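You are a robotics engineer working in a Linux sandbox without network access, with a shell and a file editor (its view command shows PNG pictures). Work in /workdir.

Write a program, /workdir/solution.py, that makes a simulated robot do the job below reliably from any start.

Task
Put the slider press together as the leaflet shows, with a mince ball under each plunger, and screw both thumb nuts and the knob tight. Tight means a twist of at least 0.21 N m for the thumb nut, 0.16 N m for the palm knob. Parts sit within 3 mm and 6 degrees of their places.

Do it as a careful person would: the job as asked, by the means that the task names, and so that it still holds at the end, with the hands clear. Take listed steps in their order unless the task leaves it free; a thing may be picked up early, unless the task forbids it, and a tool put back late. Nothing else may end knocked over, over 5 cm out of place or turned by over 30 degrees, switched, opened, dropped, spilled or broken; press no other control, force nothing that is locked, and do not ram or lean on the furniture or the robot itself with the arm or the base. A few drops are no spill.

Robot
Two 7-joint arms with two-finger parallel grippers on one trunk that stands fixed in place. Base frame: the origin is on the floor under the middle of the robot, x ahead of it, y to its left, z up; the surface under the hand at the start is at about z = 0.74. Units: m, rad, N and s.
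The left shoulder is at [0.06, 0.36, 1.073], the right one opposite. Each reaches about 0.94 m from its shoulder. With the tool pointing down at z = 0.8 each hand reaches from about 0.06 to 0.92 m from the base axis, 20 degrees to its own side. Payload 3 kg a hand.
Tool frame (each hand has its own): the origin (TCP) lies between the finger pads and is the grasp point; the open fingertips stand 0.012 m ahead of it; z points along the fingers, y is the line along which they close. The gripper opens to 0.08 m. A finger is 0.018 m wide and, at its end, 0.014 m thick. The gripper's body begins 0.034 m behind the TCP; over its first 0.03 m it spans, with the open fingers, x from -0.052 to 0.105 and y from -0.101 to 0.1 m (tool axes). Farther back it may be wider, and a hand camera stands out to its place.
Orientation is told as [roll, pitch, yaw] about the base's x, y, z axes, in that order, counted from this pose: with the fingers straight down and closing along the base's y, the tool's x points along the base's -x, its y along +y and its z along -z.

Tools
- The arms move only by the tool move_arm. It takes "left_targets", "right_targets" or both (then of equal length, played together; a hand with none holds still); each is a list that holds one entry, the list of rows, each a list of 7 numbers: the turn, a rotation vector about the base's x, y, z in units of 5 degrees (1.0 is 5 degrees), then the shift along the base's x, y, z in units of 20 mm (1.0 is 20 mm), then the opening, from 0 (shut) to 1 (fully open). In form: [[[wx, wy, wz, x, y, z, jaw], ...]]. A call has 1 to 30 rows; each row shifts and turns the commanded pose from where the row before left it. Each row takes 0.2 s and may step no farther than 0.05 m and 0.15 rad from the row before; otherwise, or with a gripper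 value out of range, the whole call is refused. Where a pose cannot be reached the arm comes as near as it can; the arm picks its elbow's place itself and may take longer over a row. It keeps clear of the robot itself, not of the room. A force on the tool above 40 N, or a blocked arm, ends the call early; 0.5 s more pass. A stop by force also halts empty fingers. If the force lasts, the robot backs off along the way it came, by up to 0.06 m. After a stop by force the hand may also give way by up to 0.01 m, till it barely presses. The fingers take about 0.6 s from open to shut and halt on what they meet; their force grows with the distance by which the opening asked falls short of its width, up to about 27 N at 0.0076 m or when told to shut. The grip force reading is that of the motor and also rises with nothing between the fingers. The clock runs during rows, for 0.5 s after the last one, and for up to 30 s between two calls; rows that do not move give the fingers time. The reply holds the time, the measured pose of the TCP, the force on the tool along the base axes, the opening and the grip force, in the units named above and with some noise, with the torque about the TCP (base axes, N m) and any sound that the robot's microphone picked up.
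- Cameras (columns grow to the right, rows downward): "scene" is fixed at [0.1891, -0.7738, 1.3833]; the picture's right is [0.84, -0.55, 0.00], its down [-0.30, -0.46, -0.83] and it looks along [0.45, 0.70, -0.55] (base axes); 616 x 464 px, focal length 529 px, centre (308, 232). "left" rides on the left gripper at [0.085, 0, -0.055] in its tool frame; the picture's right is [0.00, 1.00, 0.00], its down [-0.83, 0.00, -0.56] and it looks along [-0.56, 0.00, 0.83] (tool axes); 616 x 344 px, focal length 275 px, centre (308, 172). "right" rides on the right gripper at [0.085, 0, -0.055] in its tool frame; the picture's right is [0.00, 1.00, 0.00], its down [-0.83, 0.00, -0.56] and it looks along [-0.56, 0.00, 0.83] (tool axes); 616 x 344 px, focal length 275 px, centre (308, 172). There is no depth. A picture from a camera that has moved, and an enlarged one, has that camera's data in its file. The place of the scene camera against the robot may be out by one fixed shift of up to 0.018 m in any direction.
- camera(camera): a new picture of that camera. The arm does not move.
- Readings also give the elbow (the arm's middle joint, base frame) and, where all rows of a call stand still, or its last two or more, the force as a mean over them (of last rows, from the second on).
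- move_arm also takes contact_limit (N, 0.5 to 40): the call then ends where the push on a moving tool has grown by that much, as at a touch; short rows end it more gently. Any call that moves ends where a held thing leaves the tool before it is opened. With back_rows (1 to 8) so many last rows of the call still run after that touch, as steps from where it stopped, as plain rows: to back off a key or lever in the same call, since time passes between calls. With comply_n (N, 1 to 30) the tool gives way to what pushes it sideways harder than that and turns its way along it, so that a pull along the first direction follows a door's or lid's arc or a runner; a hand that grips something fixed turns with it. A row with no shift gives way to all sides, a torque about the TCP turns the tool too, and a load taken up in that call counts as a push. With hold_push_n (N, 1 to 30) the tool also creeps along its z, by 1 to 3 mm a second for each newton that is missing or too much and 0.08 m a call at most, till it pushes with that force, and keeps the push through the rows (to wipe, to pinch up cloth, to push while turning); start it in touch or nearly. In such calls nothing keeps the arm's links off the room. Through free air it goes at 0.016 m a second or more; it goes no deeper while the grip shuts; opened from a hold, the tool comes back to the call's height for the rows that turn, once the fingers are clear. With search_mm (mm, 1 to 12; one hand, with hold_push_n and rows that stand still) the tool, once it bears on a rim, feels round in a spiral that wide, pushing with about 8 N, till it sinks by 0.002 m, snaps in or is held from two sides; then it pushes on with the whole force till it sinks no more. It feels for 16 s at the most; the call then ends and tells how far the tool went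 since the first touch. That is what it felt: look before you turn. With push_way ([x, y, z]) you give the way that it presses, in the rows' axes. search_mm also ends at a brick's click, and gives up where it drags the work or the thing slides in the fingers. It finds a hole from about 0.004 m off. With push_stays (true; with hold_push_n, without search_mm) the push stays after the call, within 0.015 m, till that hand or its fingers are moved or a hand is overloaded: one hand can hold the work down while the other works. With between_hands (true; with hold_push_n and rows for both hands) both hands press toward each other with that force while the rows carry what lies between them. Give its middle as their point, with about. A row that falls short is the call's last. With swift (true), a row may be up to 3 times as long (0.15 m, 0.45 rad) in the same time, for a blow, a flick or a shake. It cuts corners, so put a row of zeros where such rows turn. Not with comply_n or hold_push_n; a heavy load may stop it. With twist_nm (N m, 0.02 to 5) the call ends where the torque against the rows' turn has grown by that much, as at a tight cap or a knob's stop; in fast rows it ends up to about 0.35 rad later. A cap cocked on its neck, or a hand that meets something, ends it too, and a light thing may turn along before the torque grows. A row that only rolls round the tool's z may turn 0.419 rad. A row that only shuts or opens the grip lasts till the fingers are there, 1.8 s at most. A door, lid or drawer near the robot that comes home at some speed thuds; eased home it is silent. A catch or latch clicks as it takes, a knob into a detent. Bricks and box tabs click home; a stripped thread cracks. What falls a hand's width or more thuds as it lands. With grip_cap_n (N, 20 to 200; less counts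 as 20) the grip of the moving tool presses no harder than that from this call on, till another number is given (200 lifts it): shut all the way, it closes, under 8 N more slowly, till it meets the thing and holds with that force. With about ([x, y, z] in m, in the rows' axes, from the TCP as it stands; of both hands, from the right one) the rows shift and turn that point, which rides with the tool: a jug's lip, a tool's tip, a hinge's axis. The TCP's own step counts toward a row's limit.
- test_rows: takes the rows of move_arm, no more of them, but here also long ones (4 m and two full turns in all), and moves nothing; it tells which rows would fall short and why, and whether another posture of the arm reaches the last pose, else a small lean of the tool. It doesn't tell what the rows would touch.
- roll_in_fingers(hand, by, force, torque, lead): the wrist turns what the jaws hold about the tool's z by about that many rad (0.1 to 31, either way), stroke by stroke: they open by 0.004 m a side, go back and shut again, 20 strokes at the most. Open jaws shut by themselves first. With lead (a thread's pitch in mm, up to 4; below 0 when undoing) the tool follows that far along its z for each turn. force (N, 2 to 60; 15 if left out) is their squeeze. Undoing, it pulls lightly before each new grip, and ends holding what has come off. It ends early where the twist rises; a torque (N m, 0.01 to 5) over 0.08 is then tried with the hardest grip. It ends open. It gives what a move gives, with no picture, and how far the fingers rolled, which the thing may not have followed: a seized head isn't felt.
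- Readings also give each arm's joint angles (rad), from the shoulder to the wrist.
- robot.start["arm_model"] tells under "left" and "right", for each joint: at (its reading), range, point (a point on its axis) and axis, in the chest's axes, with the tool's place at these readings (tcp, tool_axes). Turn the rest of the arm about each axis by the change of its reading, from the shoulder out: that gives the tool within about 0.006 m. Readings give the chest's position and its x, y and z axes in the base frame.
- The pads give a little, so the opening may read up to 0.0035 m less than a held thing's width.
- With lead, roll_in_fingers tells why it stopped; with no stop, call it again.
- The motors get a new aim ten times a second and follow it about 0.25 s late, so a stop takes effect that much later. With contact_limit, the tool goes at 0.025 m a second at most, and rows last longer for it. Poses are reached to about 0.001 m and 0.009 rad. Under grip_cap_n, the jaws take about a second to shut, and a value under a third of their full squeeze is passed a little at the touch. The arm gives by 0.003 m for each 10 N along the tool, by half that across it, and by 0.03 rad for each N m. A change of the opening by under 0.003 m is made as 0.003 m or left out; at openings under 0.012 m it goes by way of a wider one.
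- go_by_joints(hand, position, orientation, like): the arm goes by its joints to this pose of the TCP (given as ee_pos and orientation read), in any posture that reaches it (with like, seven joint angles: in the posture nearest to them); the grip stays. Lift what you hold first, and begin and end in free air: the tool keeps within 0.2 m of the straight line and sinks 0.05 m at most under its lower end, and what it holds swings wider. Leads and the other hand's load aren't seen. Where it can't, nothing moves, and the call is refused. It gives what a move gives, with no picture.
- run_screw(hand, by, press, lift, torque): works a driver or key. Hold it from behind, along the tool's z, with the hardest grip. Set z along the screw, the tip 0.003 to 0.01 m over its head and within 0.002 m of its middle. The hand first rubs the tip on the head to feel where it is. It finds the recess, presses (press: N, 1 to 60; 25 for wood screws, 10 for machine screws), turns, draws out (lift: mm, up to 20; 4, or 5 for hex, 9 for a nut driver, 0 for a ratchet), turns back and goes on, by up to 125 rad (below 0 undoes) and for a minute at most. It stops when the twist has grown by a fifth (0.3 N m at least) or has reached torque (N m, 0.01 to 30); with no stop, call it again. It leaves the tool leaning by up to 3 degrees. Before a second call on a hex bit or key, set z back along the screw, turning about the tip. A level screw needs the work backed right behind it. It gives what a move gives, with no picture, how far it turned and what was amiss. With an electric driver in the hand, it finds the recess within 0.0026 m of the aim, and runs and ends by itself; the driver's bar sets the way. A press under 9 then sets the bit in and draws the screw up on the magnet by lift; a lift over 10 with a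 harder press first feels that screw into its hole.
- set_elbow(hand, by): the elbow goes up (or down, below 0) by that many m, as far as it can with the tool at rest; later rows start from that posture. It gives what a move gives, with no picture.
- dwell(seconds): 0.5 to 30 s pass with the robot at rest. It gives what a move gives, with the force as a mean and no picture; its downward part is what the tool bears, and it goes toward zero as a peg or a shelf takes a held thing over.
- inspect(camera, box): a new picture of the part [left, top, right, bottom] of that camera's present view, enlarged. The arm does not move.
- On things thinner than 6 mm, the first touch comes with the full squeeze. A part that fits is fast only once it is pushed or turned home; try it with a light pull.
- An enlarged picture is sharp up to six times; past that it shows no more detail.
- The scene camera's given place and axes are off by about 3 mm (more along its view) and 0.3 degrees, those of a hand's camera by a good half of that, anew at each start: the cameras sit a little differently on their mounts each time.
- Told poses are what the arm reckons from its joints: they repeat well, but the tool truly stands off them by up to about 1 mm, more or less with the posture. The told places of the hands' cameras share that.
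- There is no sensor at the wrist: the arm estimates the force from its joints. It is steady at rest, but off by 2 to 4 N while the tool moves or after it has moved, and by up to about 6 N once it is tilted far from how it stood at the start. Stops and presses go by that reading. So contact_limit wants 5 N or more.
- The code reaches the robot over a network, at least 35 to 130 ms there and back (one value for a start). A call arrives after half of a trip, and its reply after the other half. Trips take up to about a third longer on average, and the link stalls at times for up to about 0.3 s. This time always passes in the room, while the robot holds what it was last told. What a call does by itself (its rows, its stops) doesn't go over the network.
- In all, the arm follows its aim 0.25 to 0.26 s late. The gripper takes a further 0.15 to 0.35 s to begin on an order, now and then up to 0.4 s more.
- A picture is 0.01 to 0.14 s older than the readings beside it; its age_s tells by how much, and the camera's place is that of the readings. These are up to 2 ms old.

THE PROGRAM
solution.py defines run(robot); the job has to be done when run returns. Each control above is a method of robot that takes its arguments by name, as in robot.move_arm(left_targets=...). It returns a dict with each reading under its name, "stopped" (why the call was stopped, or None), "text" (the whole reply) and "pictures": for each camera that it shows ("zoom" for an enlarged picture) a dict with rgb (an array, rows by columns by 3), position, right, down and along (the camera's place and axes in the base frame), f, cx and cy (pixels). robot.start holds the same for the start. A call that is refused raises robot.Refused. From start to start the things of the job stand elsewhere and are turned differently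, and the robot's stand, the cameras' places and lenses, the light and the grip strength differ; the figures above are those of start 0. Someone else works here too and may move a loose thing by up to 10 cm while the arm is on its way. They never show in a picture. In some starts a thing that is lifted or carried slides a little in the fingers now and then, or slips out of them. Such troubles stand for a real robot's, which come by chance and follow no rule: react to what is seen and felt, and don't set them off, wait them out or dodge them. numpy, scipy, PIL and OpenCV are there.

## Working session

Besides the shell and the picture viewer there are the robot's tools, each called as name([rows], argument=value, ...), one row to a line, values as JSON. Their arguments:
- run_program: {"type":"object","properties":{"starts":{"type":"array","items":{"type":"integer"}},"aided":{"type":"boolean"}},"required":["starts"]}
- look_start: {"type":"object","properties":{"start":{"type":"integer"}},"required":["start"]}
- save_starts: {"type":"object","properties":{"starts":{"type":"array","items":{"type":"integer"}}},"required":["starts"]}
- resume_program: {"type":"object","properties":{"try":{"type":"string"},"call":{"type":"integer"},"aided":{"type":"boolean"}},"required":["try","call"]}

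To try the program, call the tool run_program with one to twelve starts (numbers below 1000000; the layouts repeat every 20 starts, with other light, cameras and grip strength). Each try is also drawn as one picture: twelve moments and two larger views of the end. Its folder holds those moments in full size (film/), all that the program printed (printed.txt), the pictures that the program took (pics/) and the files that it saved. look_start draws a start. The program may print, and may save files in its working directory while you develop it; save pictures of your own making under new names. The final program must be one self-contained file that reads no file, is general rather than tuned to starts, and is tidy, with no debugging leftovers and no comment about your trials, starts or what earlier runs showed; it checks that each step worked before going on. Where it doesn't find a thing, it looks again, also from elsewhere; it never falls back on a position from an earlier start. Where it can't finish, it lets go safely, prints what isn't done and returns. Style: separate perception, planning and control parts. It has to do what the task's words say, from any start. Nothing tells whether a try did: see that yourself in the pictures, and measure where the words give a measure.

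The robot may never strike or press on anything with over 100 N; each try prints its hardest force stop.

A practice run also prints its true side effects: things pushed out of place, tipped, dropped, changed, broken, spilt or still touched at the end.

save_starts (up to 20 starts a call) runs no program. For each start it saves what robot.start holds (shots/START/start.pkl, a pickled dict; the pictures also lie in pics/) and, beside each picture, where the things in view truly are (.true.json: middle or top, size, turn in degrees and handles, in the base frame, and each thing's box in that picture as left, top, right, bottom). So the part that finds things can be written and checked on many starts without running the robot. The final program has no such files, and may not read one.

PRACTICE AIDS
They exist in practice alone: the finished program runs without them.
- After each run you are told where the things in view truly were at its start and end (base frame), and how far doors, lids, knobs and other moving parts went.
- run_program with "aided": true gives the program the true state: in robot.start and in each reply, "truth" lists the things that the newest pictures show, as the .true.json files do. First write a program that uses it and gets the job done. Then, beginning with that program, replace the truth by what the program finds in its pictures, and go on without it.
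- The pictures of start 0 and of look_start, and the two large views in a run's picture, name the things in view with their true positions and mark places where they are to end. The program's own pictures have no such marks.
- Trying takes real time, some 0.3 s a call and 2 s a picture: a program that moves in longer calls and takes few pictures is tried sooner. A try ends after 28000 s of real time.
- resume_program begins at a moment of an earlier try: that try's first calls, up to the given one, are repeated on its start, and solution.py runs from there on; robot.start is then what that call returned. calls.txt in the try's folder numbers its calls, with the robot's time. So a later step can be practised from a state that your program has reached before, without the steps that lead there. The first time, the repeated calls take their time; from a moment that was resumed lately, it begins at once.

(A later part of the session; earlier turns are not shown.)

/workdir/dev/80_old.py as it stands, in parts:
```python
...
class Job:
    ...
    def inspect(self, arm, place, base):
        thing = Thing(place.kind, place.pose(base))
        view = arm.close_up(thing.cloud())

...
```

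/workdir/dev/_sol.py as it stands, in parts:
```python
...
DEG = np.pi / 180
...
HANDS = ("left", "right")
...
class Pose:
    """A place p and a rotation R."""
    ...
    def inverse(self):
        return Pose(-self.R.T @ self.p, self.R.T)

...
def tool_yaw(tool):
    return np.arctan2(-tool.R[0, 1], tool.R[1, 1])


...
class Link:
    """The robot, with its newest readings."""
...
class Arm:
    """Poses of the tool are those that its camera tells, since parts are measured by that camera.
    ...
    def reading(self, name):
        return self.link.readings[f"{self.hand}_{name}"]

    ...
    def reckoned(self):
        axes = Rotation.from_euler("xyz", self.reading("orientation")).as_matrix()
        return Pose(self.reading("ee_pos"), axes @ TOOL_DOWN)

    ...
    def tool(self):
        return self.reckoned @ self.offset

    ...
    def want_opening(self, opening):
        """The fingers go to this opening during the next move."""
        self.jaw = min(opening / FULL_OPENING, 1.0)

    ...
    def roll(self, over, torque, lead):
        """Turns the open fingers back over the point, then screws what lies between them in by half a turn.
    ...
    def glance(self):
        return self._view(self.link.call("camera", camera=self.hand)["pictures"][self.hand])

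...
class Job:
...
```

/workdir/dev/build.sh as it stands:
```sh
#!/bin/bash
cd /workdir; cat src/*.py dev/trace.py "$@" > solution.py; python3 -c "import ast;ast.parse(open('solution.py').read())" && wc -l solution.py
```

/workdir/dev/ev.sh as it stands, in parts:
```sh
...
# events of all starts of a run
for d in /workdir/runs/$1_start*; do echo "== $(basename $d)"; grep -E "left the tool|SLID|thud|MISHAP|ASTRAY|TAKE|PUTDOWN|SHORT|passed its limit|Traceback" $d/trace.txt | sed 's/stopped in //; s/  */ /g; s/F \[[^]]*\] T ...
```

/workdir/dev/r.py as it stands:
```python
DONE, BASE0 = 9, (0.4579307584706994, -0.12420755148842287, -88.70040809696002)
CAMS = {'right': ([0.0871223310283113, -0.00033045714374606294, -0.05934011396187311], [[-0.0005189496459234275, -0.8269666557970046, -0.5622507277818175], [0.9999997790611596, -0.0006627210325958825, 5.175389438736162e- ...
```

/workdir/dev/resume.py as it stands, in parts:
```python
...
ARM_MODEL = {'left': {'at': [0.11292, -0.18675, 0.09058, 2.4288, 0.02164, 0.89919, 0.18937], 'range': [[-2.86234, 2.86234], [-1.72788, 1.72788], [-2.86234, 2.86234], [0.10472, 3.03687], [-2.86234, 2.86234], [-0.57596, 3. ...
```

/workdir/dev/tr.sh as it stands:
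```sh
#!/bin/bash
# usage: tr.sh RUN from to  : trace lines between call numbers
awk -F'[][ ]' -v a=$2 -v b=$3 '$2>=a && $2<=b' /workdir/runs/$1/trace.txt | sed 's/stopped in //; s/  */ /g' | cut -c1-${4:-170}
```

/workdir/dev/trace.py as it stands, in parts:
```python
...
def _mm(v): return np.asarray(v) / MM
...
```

```bash
cd /workdir; grep -E "roll|INSERT (nut|knob)|MISHAP" runs/034_start54/trace.txt | sed 's/stopped in //; s/  */ /g; s/F \[[^]]*\] //' | cut -c1-260 | head -60
```

```text
[85 451] MISHAP the left arm cannot follow its way
[478 918] INSERT nut -0.135
[491 941] roll r [455.4 11.4 162.2] Tz0.00 gap48.4 gf0 fingers rolled: 3.142 strokes: 2 q [ 0.4 0.2 0.4 2.2 -0.1 0.7 1.1]
[493 955] roll r [453.3 12.1 161.4] Tz-0.02 gap48.4 gf0 fingers rolled: 3.142 strokes: 2 q [ 0.4 0.2 0.3 2.2 -0.1 0.7 1.1]
[495 969] roll r [453.5 12.1 161.2] Tz-0.10 gap48.4 gf0 fingers rolled: 3.142 strokes: 2 q [ 0.5 0.2 0.3 2.2 -0.1 0.7 1.1]
[497 983] roll r [453.5 12.1 161. ] Tz-0.05 gap48.4 gf0 fingers rolled: 3.142 strokes: 2 q [ 0.5 0.2 0.3 2.2 -0.1 0.7 1.1]
[499 997] roll r [453.1 12.3 160.7] Tz-0.02 gap48.4 gf0 fingers rolled: 3.142 strokes: 2 q [ 0.5 0.2 0.3 2.3 -0.1 0.7 1.1]
[501 1011] roll r [453.3 12.1 160. ] Tz-0.06 gap48.4 gf0 fingers rolled: 3.142 strokes: 2 q [ 0.5 0.2 0.3 2.2 -0.1 0.7 1.1]
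[503 1025] roll r [453.2 12.2 161.4] Tz-0.24 gap48.4 gf0 fingers rolled: 3.142 strokes: 2 q [ 0.5 0.2 0.2 2.2 -0.1 0.7 1.1]
[505 1039] roll r [453.8 11.9 160.4] Tz-0.18 gap48.4 gf0 fingers rolled: 3.142 strokes: 2 q [ 0.5 0.2 0.2 2.2 -0.1 0.7 1.1]
[507 1053] roll r [455.3 11.7 160.4] Tz-0.04 gap48.4 gf0 fingers rolled: 3.142 strokes: 2 q [ 0.5 0.2 0.2 2.2 -0.1 0.7 1.1]
[509 1067] roll r [453.5 12.2 159.4] Tz0.02 gap48.4 gf0 fingers rolled: 3.142 strokes: 2 q [ 0.5 0.2 0.2 2.3 -0.1 0.7 1.1]
[511 1081] roll r [453.7 12.2 159.5] Tz0.01 gap48.4 gf0 fingers rolled: 3.142 strokes: 2 q [ 0.5 0.2 0.2 2.3 -0.1 0.7 1.1]
[513 1095] roll r [455.4 11.5 159.3] Tz-0.07 gap48.4 gf0 fingers rolled: 3.142 strokes: 2 q [ 0.5 0.2 0.2 2.2 -0.1 0.7 1.1]
[515 1121] roll r [454.3 11.7 158.5] Tz-0.13 gap48.7 gf0 fingers rolled: 3.142 strokes: 3 q [ 0.5 0.2 0.3 2.3 -0.1 0.7 0.8]
[517 1137] roll r [453.1 12.2 158.3] Tz-0.04 gap48.0 gf0 fingers rolled: 3.142 strokes: 2 q [ 0.5 0.2 0.2 2.3 -0.1 0.7 1.1]
[519 1153] roll r [452.6 12.5 158.9] Tz-0.15 gap48.0 gf0 fingers rolled: 3.142 strokes: 2 q [ 0.5 0.2 0.2 2.3 -0.1 0.7 1.1]
[521 1170] roll r [452.9 12.2 158.7] Tz-0.01 gap48.0 gf0 fingers rolled: 3.142 strokes: 2 q [ 0.5 0.2 0.2 2.2 -0.1 0.7 1.1]
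[523 1185] roll r [453.2 12. 158.8] Tz-0.05 gap48.0 gf0 fingers rolled: 3.142 strokes: 2 q [ 0.5 0.2 0.2 2.2 -0.1 0.7 1.1]
[525 1201] roll r [452.9 12.4 159.6] Tz0.00 gap48.4 gf0 fingers rolled: 3.142 strokes: 2 q [ 0.5 0.2 0.2 2.3 -0.1 0.7 1.1]
[527 1225] roll r [453.4 12.2 159.5] Tz-0.07 gap48.4 gf0 fingers rolled: 3.142 strokes: 3 q [ 0.5 0.2 0.2 2.3 -0.1 0.6 1.1]
[529 1242] roll r [447.1 12.5 160.3] Tz-0.05 gap48.7 gf0 fingers rolled: 3.142 strokes: 2 q [ 0.5 0.2 0.2 2.3 -0.1 0.7 1.1]
[531 1265] roll r [455.4 11.6 159.9] Tz-0.15 gap48.4 gf0 fingers rolled: 3.142 strokes: 3 q [ 0.5 0.2 0.2 2.2 -0.1 0.7 1.1]
[533 1280] roll r [452.9 12.3 159.5] Tz-0.21 gap48.4 gf0 fingers rolled: 3.142 strokes: 2 q [ 0.5 0.2 0.2 2.2 -0.1 0.7 1.1]
[535 1296] roll r [453.7 12.2 159.4] Tz-0.05 gap48.4 gf0 fingers rolled: 3.142 strokes: 2 q [ 0.5 0.2 0.2 2.2 -0.1 0.7 1.1]
[537 1311] roll r [455.8 11.7 158.8] Tz-0.12 gap48.4 gf0 fingers rolled: 3.142 strokes: 2 q [ 0.6 0.2 0.2 2.2 -0.1 0.7 1.1]
[537 1311] MISHAP the thumb nut did not come tight
[589 1436] MISHAP the thumb nut is not where it was
[671 1640] roll l [454. 11.9 155.3] Tz-0.02 gap48.4 gf0 fingers rolled: 3.142 strokes: 3 q [-0. 0.3 0.7 2.3 -0.3 0.7 -1.9]
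[673 1659] roll l [454.4 12.4 155.5] Tz-0.18 gap49.0 gf0 the twist at the wrist rose to the torque asked for fingers rolled: 0.367 strokes: 2 q [ 0.4 0.2 0.3 2.3 -0.1 0.6 0.7]
[688 1679] INSERT nut 0.135
[705 1711] roll r [ 461.4 -257.2 164.4] Tz-0.04 gap47.7 gf0 fingers rolled: 3.142 strokes: 2 q [ 0.3 -0.1 -0.1 2.7 -0. 0.6 1.1]
[707 1725] roll r [ 461.8 -257. 163.6] Tz-0.05 gap47.7 gf0 fingers rolled: 3.142 strokes: 2 q [ 0.3 -0.1 -0. 2.7 -0. 0.6 1. ]
[709 1739] roll r [ 461.7 -257. 163.3] Tz0.03 gap47.7 gf0 fingers rolled: 3.142 strokes: 2 q [ 0.2 -0.1 0. 2.7 0. 0.6 1. ]
[711 1753] roll r [ 461.4 -257.1 162.6] Tz0.02 gap47.7 gf0 fingers rolled: 3.142 strokes: 2 q [ 0.2 -0.1 0.1 2.7 0. 0.5 1. ]
[713 1767] roll r [ 461.2 -256.9 161.9] Tz0.04 gap47.4 gf0 fingers rolled: 3.142 strokes: 2 q [ 0.2 -0.1 0.1 2.7 0. 0.5 1. ]
[715 1781] roll r [ 461.5 -257.2 161.6] Tz-0.03 gap47.7 gf0 fingers rolled: 3.142 strokes: 2 q [ 0.1 -0.1 0.1 2.7 0. 0.5 1. ]
[717 1795] roll r [ 461.5 -256.9 160.9] Tz-0.11 gap47.7 gf0 fingers rolled: 3.142 strokes: 2 q [ 0.1 -0.1 0.1 2.7 0. 0.5 1. ]
[719 1809] roll r [ 461.8 -257.2 160.5] Tz-0.18 gap47.7 gf0 fingers rolled: 3.142 strokes: 2 q [ 0.1 -0.1 0.1 2.7 0. 0.5 1. ]
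[721 1823] roll r [ 461.1 -256.6 159.9] Tz-0.05 gap47.7 gf0 fingers rolled: 3.142 strokes: 2 q [ 0.1 -0.1 0.2 2.7 0. 0.5 1. ]
[723 1838] roll r [ 461.5 -257.5 159.2] Tz-0.04 gap47.4 gf0 fingers rolled: 3.142 strokes: 2 q [ 0.1 -0.1 0.2 2.7 0. 0.5 1. ]
[725 1852] roll r [ 461.5 -257.1 158.8] Tz-0.11 gap47.4 gf0 fingers rolled: 3.142 strokes: 2 q [ 0.1 -0.1 0.2 2.7 0. 0.5 1. ]
[727 1866] roll r [ 461.5 -257.3 158.4] Tz-0.18 gap47.4 gf0 fingers rolled: 3.142 strokes: 2 q [ 0.1 -0.1 0.2 2.7 0. 0.5 1. ]
[729 1884] roll r [ 461.6 -257.7 158.3] Tz-0.06 gap47.7 gf0 the twist at the wrist rose to the torque asked for fingers rolled: 0.192 strokes: 2 q [ 0.2 -0.1 0. 2.7 0. 0.5 -1.7]
[741 1902] INSERT knob 0
[754 1923] roll l [ 457.9 -122.6 171.3] Tz-0.06 gap64.5 gf0 fingers rolled: 3.142 strokes: 2 q [ 0.2 0.5 0.7 1.9 -0.5 0.9 -1.8]
[756 1938] roll l [ 459.3 -122.3 170.8] Tz-0.03 gap64.5 gf0 fingers rolled: 3.142 strokes: 2 q [ 0.2 0.5 0.7 1.9 -0.5 0.9 -1.8]
[758 1952] roll l [ 459.6 -122.2 170.9] Tz-0.11 gap64.5 gf0 fingers rolled: 3.142 strokes: 2 q [ 0.2 0.5 0.7 1.9 -0.4 0.9 -1.8]
[760 1966] roll l [ 459.5 -122.1 170.2] Tz-0.28 gap64.5 gf0 fingers rolled: 3.142 strokes: 2 q [ 0.2 0.5 0.7 1.9 -0.4 0.9 -1.8]
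[762 1981] roll l [ 457.9 -121.5 170.3] Tz-0.17 gap64.5 gf0 fingers rolled: 3.142 strokes: 2 q [ 0.2 0.5 0.7 1.9 -0.4 0.9 -1.8]
[764 1995] roll l [ 456.9 -121.5 170. ] Tz-0.09 gap64.5 gf0 fingers rolled: 3.142 strokes: 2 q [ 0.3 0.5 0.7 1.9 -0.4 0.9 -1.8]
[766 2009] roll l [ 457.8 -121.1 170. ] Tz-0.15 gap64.5 gf0 fingers rolled: 3.142 strokes: 2 q [ 0.3 0.5 0.7 1.9 -0.4 0.9 -1.8]
[768 2024] roll l [ 457.9 -121.6 169.6] Tz0.01 gap64.5 gf0 fingers rolled: 3.142 strokes: 2 q [ 0.3 0.5 0.7 1.9 -0.4 0.9 -1.8]
[770 2038] roll l [ 458.6 -121.6 169.3] Tz-0.02 gap64.5 gf0 fingers rolled: 3.142 strokes: 2 q [ 0.3 0.5 0.7 1.9 -0.4 0.9 -1.8]
[772 2052] roll l [ 459.9 -121.2 169.3] Tz-0.08 gap64.5 gf0 fingers rolled: 3.142 strokes: 2 q [ 0.3 0.5 0.7 1.9 -0.4 0.9 -1.8]
[774 2066] roll l [ 458.8 -121.2 169. ] Tz-0.09 gap64.5 gf0 fingers rolled: 3.142 strokes: 2 q [ 0.3 0.5 0.7 1.9 -0.4 0.9 -1.8]
[776 2080] roll l [ 458. -121.3 168.8] Tz-0.05 gap65.1 gf0 fingers rolled: 3.142 strokes: 2 q [ 0.3 0.5 0.7 1.9 -0.4 0.9 -1.8]
[778 2099] roll l [ 457. -121.7 170.4] Tz-0.11 gap64.5 gf0 the twist at the wrist rose to the torque asked for fingers rolled: 0.017 strokes: 2 q [ 0.7 0.4 0.2 1.9 -0.1 0.8 1. ]
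```

```bash
cd /workdir; dev/tr.sh 034_start54 466 493 200; echo ...; dev/tr.sh 034_start54 537 706 200 | grep -v "fit#.*held"; sed -n '489,494p' runs/034_start54/calls.txt | cut -c1-300; grep -n "THREADS" src/30_parts.py; grep -n -B1 -A12 "^NUT\|^KNOB" src/30_parts.py | head -60
```

```text
[466 905] twist short0.3
[467 906] move r [ 459.8 -258.2 143.4] F [1.1 0.5 0. ] Tz-0.03 gap34.4 gf0 
[469 908] fit#89 part bush sup0.84 n230 d [ 0.1 -0.3 -1.5] rot [ 0.8 -0.9 0. ]
[469 908] SEATED bush true-[ -6.3 270.4 1.5] tilt0
[469 908] TAKE nut right [ 316.4 -169.4 740. ] yaw38 lean0 tilt0
[472 912] fit#90 part nut sup0.82 n273 d [-1.2 0.5 0.1] rot [0. 0. 0.]
[474 915] move r [ 317.2 -167.8 15.3] F [1.6 0.3 0.7] Tz-0.01 gap45.6 gf0 
[474 915] feel short-0.6 drift [ -0.2 -0. -21.6]
[475 915] fit#91 part nut sup0.80 n558 d [-0.1 -0. 0.1] rot [0. 0. 0.]
[476 917] move r [ 317.3 -167.8 15.4] F [1.6 0.3 0.5] Tz0.00 gap31.3 gf34 
[477 917] fit#92 held nut sup0.84 n173 d [0.1 0.1 0.1] rot [-0.2 -0. -0. ]
[477 917] fit#93 held nut sup0.84 n173 d [0. 0. 0.] rot [-0.2 -0. 0. ]
[478 918] move r [ 317. -168.2 34.6] F [1.8 0.4 1.1] Tz-0.15 gap31.3 gf34 
[478 918] INSERT nut -0.135
[483 923] fit#94 mark sup0.68 n165 d [-0.9 -0.3 0.6] rot [0. 0. 0.]
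[484 923] fit#95 held nut sup0.85 n173 d [-0. -0. -0.] rot [-0. -0. -0.]
[486 925] lineup 2 [ 0.1 -0.1 5.6] [-0.3 0.2 0.3] yaw47
[487 927] move r [456.1 13.1 162.4] F [ 1.6 -0.2 1.9] Tz-0.04 gap31.3 gf34 row 4 (right hand): TOUCH
[487 927] feel short-0.2 drift [ 0.4 -0.2 -16.8]
[488 928] move r [455. 13.5 162.2] F [ 1.3 -0.2 1.5] Tz0.00 gap45.3 gf0 
[491 941] roll r [455.4 11.4 162.2] F [ 1.7 -0.5 1.1] Tz0.00 gap48.4 gf0 fingers rolled: 3.142 strokes: 2 q [ 0.4 0.2 0.4 2.2 -0.1 0.7 1.1]
[493 955] roll r [453.3 12.1 161.4] F [ 2.4 -1.5 1.5] Tz-0.02 gap48.4 gf0 fingers rolled: 3.142 strokes: 2 q [ 0.4 0.2 0.3 2.2 -0.1 0.7 1.1]
...
[537 1311] roll r [455.8 11.7 158.8] F [1.1 0.6 2.2] Tz-0.12 gap48.4 gf0 fingers rolled: 3.142 strokes: 2 q [ 0.6 0.2 0.2 2.2 -0.1 0.7 1.1]
[537 1311] MISHAP the thumb nut did not come tight
[538 1312] SWING 2 q [ 0.5 0.2 0.2 2.2 -0.1 0.7 1.1] room0.030
[539 1313] go_b r [455.9 11. 184.2] F [0.9 1. 4.3] Tz-0.11 gap48.4 gf0 
[540 1314] go_b r [455.6 11.5 184.1] F [0.7 0.8 0.9] Tz0.02 gap48.4 gf0 
[560 1336] SURVEY base [ 458.4 -124.2 739.4] -88.6 missing {'nut': 1} [] guesses [('nut', [300, -212, 756]), ('nut', [466, 8, 880]), ('nut', [420, -260, 785])]
[560 1336] STUDY nut [ 300. -212. 756.2]
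[564 1348] SWING 2 q [ 0.6 0.6 0.6 2. -0.5 0.7 1. ] room0.030
[565 1349] go_b l [ 285.6 -198.8 118.2] F [0.6 1.4 0. ] Tz-0.09 gap80.0 gf0 
[566 1350] go_b l [ 285.1 -199.1 118.8] F [0.6 0.7 0.6] Tz-0.09 gap80.0 gf0 
[570 1354] SWING 2 q [ 0.6 0.5 0.5 2. -0.4 0.7 -0.2] room0.030
[571 1354] go_b l [ 302.2 -191.3 118.5] F [ 0.3 -0.7 0.6] Tz-0.04 gap80.0 gf0 
[572 1356] go_b l [ 302.5 -191. 118.1] F [0.1 0.5 0.4] Tz0.00 gap80.0 gf0 
[575 1359] best sup0.35 n208 tilt92
[575 1359] best sup0.50 n200 tilt41
[575 1359] STUDIED None
[575 1359] STUDY nut [466. 8. 880.]
[585 1406] best sup0.46 n698 tilt11
[585 1406] best sup0.44 n701 tilt14
[585 1406] STUDIED (array([454.6, 13.9, 879.3]), 14, '')
[585 1406] TAKE nut left [454. 15.9 871. ] yaw-75 lean14 tilt14
[589 1436] fit#96 part nut sup0.34 n262 d [-5.3 -3.6 -1.5] rot [0. 0. 0.]
[589 1436] MISHAP the thumb nut is not where it was
[596 1445] SWING 3 q [-0.2 -0.2 0.7 2.1 0.2 1.3 0.4] room0.030
[597 1447] go_b r [ 475. -119.9 351.7] F [0.3 0.6 1.7] Tz-0.02 gap80.0 gf0 
[598 1448] go_b r [ 474.9 -119.7 351.6] F [ 1.2 -0.7 1.3] Tz-0.09 gap80.0 gf0 
[599 1449] go_b r [ 474.7 -120.1 351.4] F [-0.5 0.4 2.3] Tz-0.03 gap80.0 gf0 
[602 1451] SWING 1 q [-0.2 -0.8 0.1 2.7 0.1 1.4 -0.1] room0.023
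[603 1453] go_b l [336. 361. 351.5] F [1.4 1.2 1.5] Tz-0.04 gap80.0 gf0 
[613 1463] SURVEY base [ 458.3 -123.7 739.4] -88.6 missing {'nut': 1} [] guesses [('nut', [428, -266, 785]), ('nut', [466, 10, 880]), ('nut', [412, -208, 840])]
[613 1463] STUDY nut [ 428. -266. 785.]
[622 1476] best sup0.37 n578 tilt102
[622 1476] best sup0.43 n818 tilt102
[622 1476] STUDIED None
[622 1476] STUDY nut [466. 10. 880.]
[623 1506] SWING 2 q [ 0.3 -0.3 0.1 2.8 0. 0.6 1.4] room0.028
[624 1507] go_b r [ 403.5 -224.3 188.1] F [ 1.4 -0.8 1. ] Tz-0.09 gap80.0 gf0 
[625 1508] go_b r [ 403.6 -224.4 188.5] F [1.2 1.2 1.4] Tz-0.05 gap80.0 gf0 
[635 1523] best sup0.40 n637 tilt6
[635 1523] best sup0.40 n639 tilt6
[635 1523] STUDIED None
[635 1523] STUDY nut [ 412. -208. 840.]
[645 1558] best sup0.29 n472 tilt86
[645 1558] best sup0.31 n701 tilt102
[645 1558] STUDIED None
[645 1558] STUDY nut [455.1 11.3 886.4]
[654 1596] best sup0.74 n815 tilt1
[654 1596] STUDIED (array([454.3, 11.8, 888.9]), 0, '')
[654 1596] TAKE nut left [454.3 11.8 880.4] yaw-44 lean0 tilt0
[655 1600] SWING 1 q [0.6 0.4 0.1 1.8 0. 1.4 0.2] room0.029
[656 1601] go_b r [472. 21.8 247.8] F [ 0.5 -1.2 -0.1] Tz-0.04 gap80.0 gf0 
[658 1606] SWING 1 q [-0.5 -0.7 0.4 2.6 0.2 1.2 -0.3] room0.029
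[659 1607] go_b l [418.4 379.3 359.6] F [0.7 2.7 0.1] Tz-0.18 gap80.0 gf0 
[662 1611] fit#97 part nut sup0.77 n276 d [-0.3 -2.9 1.6] rot [0. 0. 0.]
[664 1614] move l [454.1 11.2 155.7] F [ 1.1 0.9 -0.4] Tz-0.08 gap45.0 gf0 
[664 1614] feel short-0.1 drift [ 0. 0.4 -22. ]
[665 1614] fit#98 part nut sup0.78 n568 d [ 0.6 -0. -0.8] rot [0. 0. 0.]
[666 1615] move l [454.4 11.6 155.5] F [2. 2.8 0. ] Tz-0.15 gap31.3 gf34 
[668 1616] move l [454. 11. 155.6] F [ 1.1 0.5 -0.2] Tz-0.07 gap45.3 gf0 
[671 1640] roll l [454. 11.9 155.3] F [-1. 1.1 1.2] Tz-0.02 gap48.4 gf0 fingers rolled: 3.142 strokes: 3 q [-0. 0.3 0.7 2.3 -0.3 0.7 -1.9]
[673 1659] roll l [454.4 12.4 155.5] F [-1. 0.4 0.6] Tz-0.18 gap49.0 gf0 the twist at the wrist rose to the torque asked for fingers rolled: 0.367 strokes: 2 q [ 0.4 0.2 0.3 2.3 -0.1 0.6 0.7]
[675 1660] fit#101 part nut sup0.76 n275 d [ 1.7 -1.4 -0.3] rot [-0.2 -1.2 -0. ]
[675 1660] SEATED nut 
[675 1660] TAKE nut right [ 549.7 -189.2 740. ] yaw-172 lean0 tilt0
[680 1672] fit#102 part nut sup0.85 n272 d [-1.4 -1.1 -0.2] rot [0. 0. 0.]
[682 1675] move r [ 550.1 -188.9 17.4] F [ 0.5 -0.9 1.1] Tz-0.06 gap45.0 gf0 
[682 1675] feel short0.9 drift [ -0.4 -0.6 -19.2]
[683 1675] fit#103 part nut sup0.80 n398 d [ 0. -0. 0.] rot [0. 0. 0.]
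[685 1677] lineup 2 [ 1.3 -0.6 -0.4] [-0.2 0.1 -0. ] yaw-172
[686 1678] move r [ 550.1 -188.9 16.1] F [ 0.9 -0.5 1.1] Tz-0.01 gap30.4 gf34 
[688 1679] move r [ 551.4 -188.8 35.9] F [ 1.7 -0.1 1.8] Tz-0.04 gap30.4 gf34 
[688 1679] INSERT nut 0.135
[693 1688] fit#106 mark sup0.66 n165 d [-0.2 1.3 0.2] rot [0. 0. 0.]
[699 1692] lineup 5 [ 0.6 -0.5 0.6] [-0.1 -0.1 0. ] yaw16
[700 1693] move r [ 461.5 -257.1 170.1] F [0.8 1. 0.2] Tz-0.13 gap30.4 gf34 row 3 (right hand): TOUCH
[700 1693] feel short7.3 drift [ 0.1 0.4 -4.3]
[701 1696] twist short0.0
[702 1698] move r [ 462.2 -257.6 163.7] F [ 1.6 -0.6 0.8] Tz-0.05 gap45.6 gf0 
[705 1711] roll r [ 461.4 -257.2 164.4] F [0.7 0. 2. ] Tz-0.04 gap47.7 gf0 fingers rolled: 3.142 strokes: 2 q [ 0.3 -0.1 -0.1 2.7 -0. 0.6 1.1]
489 601.4 s move_arm
490 601.5 s inspect
491 603.4 s move_arm
492 603.5 s inspect
493 603.5 s inspect
494 605.1 s move_arm
92-     (5.4, 20.2), (5.4, 0)], creases=(0, 1, 2, 4, 5, 6, 7, 8, 9)))
93:NUT = part("thumb nut", "black", width=31.3, hold=16, waist=13, shape=Lathe(
94-    [(4.2, 0), (10, 0), (10, 5), (15.4, 5), (16.2, 5.8), (16.2, 16.2), (15.4, 17), (5, 17), (4.2, 16.2), (4.2, 0)],
95-    creases=(0, 1, 3, 4, 5, 6, 7, 8)))
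96:KNOB = part("palm knob", "warm", width=44, hold=33, waist=30.5, shape=Lathe(
97-    [(0, 0), (11.8, 0), (11.8, 13), (21.5, 25), (21.5, 35.6), (20.4, 38), (18, 39.8), (11.8, 42.2), (0, 43.5)],
98-    creases=(1,), smooth=range(3, 8)))
99-
100-PARTS = {DISC: 3, RING: 3, BALL: 3, PLUNGER: 3, SPRING: 2, BAR: 1, BUSH: 2, NUT: 2, KNOB: 1}
101-
102-PLATE = Kind("plate", alone(Lathe([(0, 0), (65, 0), (96, 12), (96, 14), (80, 10), (65, 5), (0, 5)])),
103-             14 * MM, "white")
104-STAND = Kind("peg stand", Body([(Slab(130, 44, 8), (0, 0, 0))]
105-                               + [(rod(7, 32), (k * 40 * MM, 0, 8 * MM)) for k in (-1, 1)]), 40 * MM, "warm")
106-LEAFLET_WIDTH = 420 * MM
107-LEAFLET = Kind("leaflet", alone(Slab(304, LEAFLET_WIDTH / MM, 4)), 4 * MM, "white")
108-LEAFLET_LEANING = Pose([75 * MM, 0, 132 * MM], turn([0, -60.5 * DEG, 0]))
```

```bash
cd /workdir; grep -hE "roll" runs/032_start{44,45,49,55,56,59}/trace.txt | sed 's/stopped in //; s/  */ /g; s/F \[[^]]*\] //' | cut -c1-200 | head -40
```

```text
[736 1012] roll r [624.7 -2.9 157.9] Tz0.11 gap48.2 gf0 fingers rolled: 17.977 strokes: 7
[737 1076] roll r [624.5 -3.2 155.2] Tz0.08 gap48.8 gf0 fingers rolled: 15.708 strokes: 6
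[738 1149] roll r [624.4 -3. 153.6] Tz0.01 gap47.5 gf0 the twist at the wrist rose to the torque asked for fingers rolled: 12.933 strokes: 7
[763 1245] roll r [ 647.7 -272.4 158.2] Tz-0.26 gap47.9 gf0 fingers rolled: 17.977 strokes: 7
[764 1310] roll r [ 647.8 -272.2 154. ] Tz0.02 gap47.9 gf0 fingers rolled: 15.708 strokes: 6
[765 1373] roll r [ 647.3 -272.3 152.7] Tz0.04 gap47.5 gf0 the twist at the wrist rose to the torque asked for fingers rolled: 10.071 strokes: 6
[906 1668] roll r [ 636. -138.1 165.6] Tz-0.14 gap64.4 gf0 fingers rolled: 17.977 strokes: 7
[907 1733] roll r [ 636.3 -138. 162.2] Tz-0.05 gap64.4 gf0 fingers rolled: 15.708 strokes: 6
[908 1779] roll r [ 636. -138.1 161.4] Tz-0.03 gap64.0 gf0 the twist at the wrist rose to the torque asked for fingers rolled: 4.538 strokes: 5
[569 775] roll l [604.2 82.1 157.1] Tz0.03 gap48.5 gf0 fingers rolled: 19.548 strokes: 7
[570 840] roll l [603.9 82.3 154.4] Tz0.08 gap48.5 gf0 fingers rolled: 15.708 strokes: 6
[571 867] roll l [604. 82.6 153.9] Tz0.06 gap48.5 gf0 the twist at the wrist rose to the torque asked for fingers rolled: 2.618 strokes: 3
[606 972] roll r [ 604.1 -187.7 161.4] Tz0.01 gap47.9 gf0 fingers rolled: 17.453 strokes: 7
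[607 1036] roll r [ 604.2 -187.8 158.7] Tz-0.09 gap47.5 gf0 fingers rolled: 15.708 strokes: 6
[608 1106] roll r [ 603.9 -189.4 157.5] Tz-0.06 gap47.5 gf0 the twist at the wrist rose to the torque asked for fingers rolled: 12.339 strokes: 7
[630 1196] roll r [603.5 -52.3 167.8] Tz0.05 gap64.4 gf0 fingers rolled: 17.977 strokes: 7
[631 1262] roll r [603.6 -52.4 167.5] Tz-0.06 gap64.4 gf0 fingers rolled: 15.708 strokes: 6
[632 1308] roll r [603.8 -52.7 167.2] Tz-0.13 gap64.0 gf0 the twist at the wrist rose to the torque asked for fingers rolled: 4.084 strokes: 5
[578 765] roll l [511.4 98.1 158.5] Tz0.01 gap47.7 gf0 fingers rolled: 19.548 strokes: 7
[579 829] roll l [510.9 97.5 156.4] Tz-0.01 gap47.6 gf0 fingers rolled: 15.708 strokes: 6
[580 863] roll l [511.3 98.2 155.9] Tz0.10 gap46.9 gf0 the twist at the wrist rose to the torque asked for fingers rolled: 2.356 strokes: 4
[609 966] roll r [ 529.2 -170.2 159.4] Tz-0.15 gap47.8 gf0 fingers rolled: 17.453 strokes: 7
[610 1031] roll r [ 529.4 -170.8 155.6] Tz0.01 gap47.7 gf0 fingers rolled: 15.533 strokes: 6
[611 1069] roll r [ 530.3 -172.5 154.9] Tz-0.01 gap47.5 gf0 the twist at the wrist rose to the torque asked for fingers rolled: 5.585 strokes: 4
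[705 1250] roll l [520.9 -38.2 166.2] Tz0.15 gap64.6 gf0 fingers rolled: 19.722 strokes: 7
[706 1316] roll l [521. -38.6 164.7] Tz0.09 gap64.6 gf0 fingers rolled: 15.708 strokes: 6
[707 1343] roll l [520.8 -38.4 165. ] Tz0.05 gap64.4 gf0 the twist at the wrist rose to the torque asked for fingers rolled: 2.548 strokes: 3
[557 740] roll r [566. 128.4 158.6] Tz0.10 gap48.6 gf0 fingers rolled: 17.802 strokes: 7
[558 805] roll r [565.6 128.9 156.2] Tz0.00 gap48.6 gf0 fingers rolled: 15.708 strokes: 6
[559 856] roll r [565.5 128.4 156.1] Tz0.13 gap48.6 gf0 the twist at the wrist rose to the torque asked for fingers rolled: 6.789 strokes: 5
[582 950] roll r [ 574.2 -141.1 160.1] Tz0.05 gap47.9 gf0 fingers rolled: 17.453 strokes: 7
[583 1017] roll r [ 574. -140.8 157.2] Tz0.06 gap47.6 gf0 fingers rolled: 15.708 strokes: 6
[584 1057] roll r [ 574.3 -141.1 156.1] Tz0.00 gap47.3 gf0 the twist at the wrist rose to the torque asked for fingers rolled: 5.585 strokes: 4
[656 1233] roll l [570.6 -6.5 167.3] Tz0.27 gap64.6 gf0 fingers rolled: 19.548 strokes: 7
[657 1300] roll l [570.7 -5.9 164.4] Tz0.00 gap64.6 gf0 fingers rolled: 15.708 strokes: 6
[658 1336] roll l [570.5 -6.2 165.2] Tz0.15 gap65.3 gf0 the twist at the wrist rose to the torque asked for fingers rolled: 1.518 strokes: 4
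[730 984] roll l [464.9 4.2 158.5] Tz-0.01 gap48.2 gf0 fingers rolled: 19.722 strokes: 7
[731 1046] roll l [464.8 4.9 156. ] Tz-0.08 gap47.9 gf0 fingers rolled: 15.708 strokes: 6
[732 1088] roll l [464.7 4.7 155.1] Tz-0.07 gap47.5 gf0 the twist at the wrist rose to the torque asked for fingers rolled: 3.019 strokes: 5
[758 1183] roll r [ 482.5 -264.6 160. ] Tz-0.01 gap47.5 gf0 fingers rolled: 17.279 strokes: 7
```

```bash
cd /workdir; grep -n -m3 -B6 roll_in runs/034_start54/calls.txt | head -20; cat runs/033_start58/printed.txt | cut -c1-260 | head -40; cat solution.py | grep -n "^THREADS"; grep -n "def between" -A22 src/60_planning.py; grep -n "def twist" -A8 src/60_planning.py
```

```text
764-764 924.4 s move_arm
765-765 925.2 s move_arm
766-766 926.9 s move_arm
767-767 927.9 s move_arm
768-768 928.6 s move_arm
769-769 932.2 s move_arm
770:770 940.8 s roll_in_fingers
771-771 946.0 s move_arm
772:772 954.9 s roll_in_fingers
773-773 960.0 s move_arm
774:774 969.0 s roll_in_fingers
start [ 0.3   0.42  0.2   1.96 -0.12  0.78  0.08] [0.25  0.284 1.328] [0.6052 0.0713 0.9028] [ 0.01  0.   -0.49] stopped in row 4 (left hand): the force on the tool changed by as much as was asked; the commanded pose now lies on the row's line, as far along as
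roll [-0.02  0.48  0.54  1.95 -0.35  0.81 -1.84] [0.269 0.321 1.321] [0.6042 0.0715 0.9018] [-0.01  0.   -2.55] None ['fingers rolled: 5.201', 'strokes: 3']
roll [ 0.16  0.44  0.35  1.95 -0.24  0.79 -0.83] [0.259 0.299 1.325] [0.6043 0.0719 0.9007] [ 0.    0.02 -1.47] None ['fingers rolled: 5.201', 'strokes: 4']
roll [-0.16  0.54  0.7   1.94 -0.49  0.84 -2.73] [0.282 0.341 1.312] [0.6049 0.0715 0.8997] [-0.02 -0.    2.75] None ['fingers rolled: 5.201', 'strokes: 3']
roll [ 0.02  0.48  0.51  1.95 -0.36  0.81 -1.72] [0.268 0.316 1.321] [0.6036 0.0715 0.8993] [-0.02  0.03 -2.46] None ['fingers rolled: 5.201', 'strokes: 3']
roll [ 0.18  0.44  0.33  1.96 -0.24  0.78 -0.73] [0.258 0.297 1.325] [0.6041 0.0725 0.8983] [ 0.01  0.03 -1.38] None ['fingers rolled: 5.201', 'strokes: 4']
roll [-0.13  0.53  0.67  1.94 -0.49  0.84 -2.63] [0.281 0.337 1.313] [0.6041 0.0715 0.8977] [-0.04  0.    2.84] None ['fingers rolled: 5.201', 'strokes: 3']
roll [ 0.04  0.48  0.48  1.95 -0.36  0.81 -1.64] [0.269 0.313 1.32 ] [0.6041 0.0725 0.8968] [-0.02  0.04 -2.37] None ['fingers rolled: 5.201', 'strokes: 3']
roll [-0.22  0.59  0.78  1.92 -0.58  0.9  -3.28] [0.291 0.353 1.303] [0.6038 0.0726 0.8964] [-0.02 -0.04  2.13] the twist at the wrist rose to the torque asked for ['fingers rolled: 1.117', 'strokes: 3']
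elbow [ 0.05  0.48  0.47  1.93 -0.35  0.83 -3.43] [0.269 0.311 1.319] [0.6036 0.0722 0.8962] [-0.02 -0.04  2.13] None []
roll [ 0.48  0.43  0.02  1.94 -0.05  0.79 -0.52] [0.244 0.263 1.325] [0.6042 0.0716 0.8965] [ 0.01  0.04 -1.06] the twist at the wrist rose to the torque asked for ['fingers rolled: 0.017', 'strokes: 2']
elbow [ 0.48  0.43  0.02  1.94 -0.05  0.79 -0.52] [0.244 0.263 1.325] [0.6042 0.0716 0.8964] [ 0.01  0.04 -1.06] None []
1590:THREADS = {NUT: (1.25, 0.42), KNOB: (1.25, 0.33)}  # pitch in mm, and the twist to stop at
209:def between(reach, a, b, step):
210-    """Poses from a to b, the wrist turning the way that its joint allows."""
211-    sweep = reach.side * (reach.twist(b) - reach.twist(a)) + wrap(reach.bearing(b.p) - reach.bearing(a.p))
212-    tilt = rotvec_of(turn(-sweep * UP) @ b.R @ a.R.T)
213-    angle = abs(sweep) + np.linalg.norm(tilt)
214-    count = int(max(np.linalg.norm(b.p - a.p) / step, angle / (3.5 * step))) + 1
215-    return [Pose(a.p + s * (b.p - a.p), turn(s * sweep * UP) @ turn(s * tilt) @ a.R)
216-            for s in np.arange(1, count + 1) / count]
217-
218-
219-def route(reach, obstacles, start, goal, gap, load=None):
220-    """Corners of a way up, across and down: the lowest that keeps clear, else the clearest.
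221-
222-    A load stays just above the table for as long as the way is clear there.
223-    """
224-
225-    def room_at(tool):
226-        room = min(obstacles.hand_clearance(reach, tool, gap), 0.012 + 3 * reach.slack(tool))
227-        return min(room, obstacles.load_clearance(load.carried(tool))) if load else room
228-
229-    def room_along(corners):
230-        room = 1.0
231-        for a, b in zip(corners[1:-2], corners[2:-1]):
75:    def twist(self, tool):
76-        """The tool's yaw from the arm's own plane, counted up towards the nearer joint stop."""
77-        return wrap(self.side * (tool_yaw(tool) - self.bearing(tool.p)) + 45 * DEG) - 45 * DEG
78-
79-    def slack(self, tool):
80-        """Above 0 where the pose is in reach, in m of the arm's stretch."""
81-        stretch = np.linalg.norm(self.wrist(tool) - self.shoulder)
82-        twist = self.twist(tool)
83-        apart = np.linalg.norm((tool.p - self.RESTS[-self.side])[:2]) - 0.27
```

```bash
cd /workdir; cat > dev/e20.py <<'EOF'

def run(robot):
    job = Job(robot) if False else None
    st = robot.dwell(seconds=0.5); pics = {h: robot.camera(camera=h)['pictures'][h] for h in HANDS}
    class R:
        start = {**st, 'pictures': pics, 'arm_model': ARM_MODEL}
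        Refused = robot.Refused
        def __getattr__(s, n): return getattr(robot, n)
    link = Link(R()); arm = Arm(link, 'right')
    arm.correction, arm.calibrated = arm.mount.inverse() @ Pose(*CAMS[arm.hand]), True
    arm.want_opening(arm.gap); arm.glance()
    axis = arm.tool.p.copy()
    def show(tag):
        r = robot.inspect(camera='right', box=[230, 120, 390, 210])
        t = [(t['name'].split()[-1], _mm(t['centre']).tolist(), t.get('turn'), t.get('tilt')) for t in r['truth'] if t['name'] in ('thumb nut', 'press base')]
        print(tag, _mm(arm.reckoned.p), round(tool_yaw(arm.tool) / DEG), np.array(arm.reading('ft_force')), t)
    show('start'); print(_mm(axis), robot.inspect(camera='right', box=[230, 120, 390, 210])['truth'][:1])
    call = link.call
    def spy(name, **k):
        r = call(name, **k)
        show(name[:4] + ' ' + ' '.join(l for l in r['text'].split('\n') if l.startswith(('fingers', 'strokes'))))
        return r
    link.call = spy
    for k in range(12):
        if arm.roll(axis, 0.42, 1.25): break
EOF
dev/build.sh dev/resume.py dev/r.py dev/e20.py
```

```text
2770 solution.py
```

resume_program(try="034_start54", call=768, aided=true)

```text
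start 54: the program crashed; ended at 930 s after 4 calls; force stops 0; side effects: none; picture: runs/035_start54/film.png
truly, at the start (base frame, m): press base middle [0.458, -0.123, 0.817], turned -89.0 degrees; lifter disc middle [0.617, -0.007, 0.746], turned 49.0 degrees; mould ring middle [0.408, 0.126, 0.773], turned -12.0 degrees; mince ball middle [0.673, -0.419, 0.76], turned 14.0 degrees; plunger middle [0.543, 0.133, 0.761], turned -63.0 degrees; lifter disc middle [0.305, 0.12, 0.746], turned -111.0 degrees; mould ring middle [0.274, -0.003, 0.773], turned -125.0 degrees; mince ball middle [0.323, -0.483, 0.76], turned 18.0 degrees; plunger middle [0.328, 0.353, 0.761], turned -44.0 degrees; lifter disc middle [0.372, 0.251, 0.746], turned 38.0 degrees; mould ring middle [0.511, 0.282, 0.773], turned -178.0 degrees; mince ball middle [0.288, -0.353, 0.76], turned 91.0 degrees; plunger middle [0.522, 0.406, 0.761], turned -98.0 degrees; press bar middle [0.37, -0.1, 0.753], turned -90.0 degrees; press spring middle [0.6, -0.158, 0.789], turned 5.0 degrees; guide bush middle [0.255, -0.131, 0.75], turned 65.0 degrees
truly, at the end (base frame, m): press base middle [0.458, -0.123, 0.817], turned -89.0 degrees; mould ring middle [0.458, -0.124, 0.791], turned -26.0 degrees; plunger middle [0.46, -0.203, 0.831], turned -47.0 degrees; mould ring middle [0.46, -0.203, 0.791], turned -124.0 degrees; plunger middle [0.456, -0.045, 0.831], turned -103.0 degrees; mould ring middle [0.456, -0.044, 0.791], turned 131.0 degrees; plunger middle [0.459, -0.124, 0.831], turned -157.0 degrees; press bar middle [0.458, -0.123, 0.869], turned 91.0 degrees; press spring middle [0.463, -0.258, 0.807], turned 4.0 degrees; guide bush middle [0.455, 0.012, 0.869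], turned 54.0 degrees; press spring middle [0.455, 0.012, 0.807], turned 162.0 degrees; guide bush middle [0.461, -0.258, 0.869], turned 93.0 degrees; thumb nut middle [0.455, 0.012, 0.895], turned 45.0 degrees; thumb nut middle [0.549, -0.189, 0.748], turned -10.0 degrees; palm knob middle [0.289, -0.237, 0.761], turned 14.0 degrees; leaflet middle [0.818, -0.07, 0.873], turned -78.0 degrees
Traceback (most recent call last):
  File "solution.py", line 2756, in run
    arm.want_opening(arm.gap); arm.glance()
                               ~~~~~~~~~~^^
  File "solution.py", line 2673, in new
    if after: after(r, *a, **k)
              ~~~~~^^^^^^^^^^^^
  File "solution.py", line 2683, in <lambda>
    _wrap(Arm, 'glance', None, lambda r, *a: _T.get('on') or _T['sweep_truth'].extend(_T['truth']))
                                                             ~~^^^^^^^^^^^^^^^
KeyError: 'sweep_truth'
```

```bash
cd /workdir; sed -i 's/^    job = Job(robot) if False else None/    _T["sweep_truth"] = []/' dev/e20.py; dev/build.sh dev/resume.py dev/r.py dev/e20.py
```

```text
2770 solution.py
```

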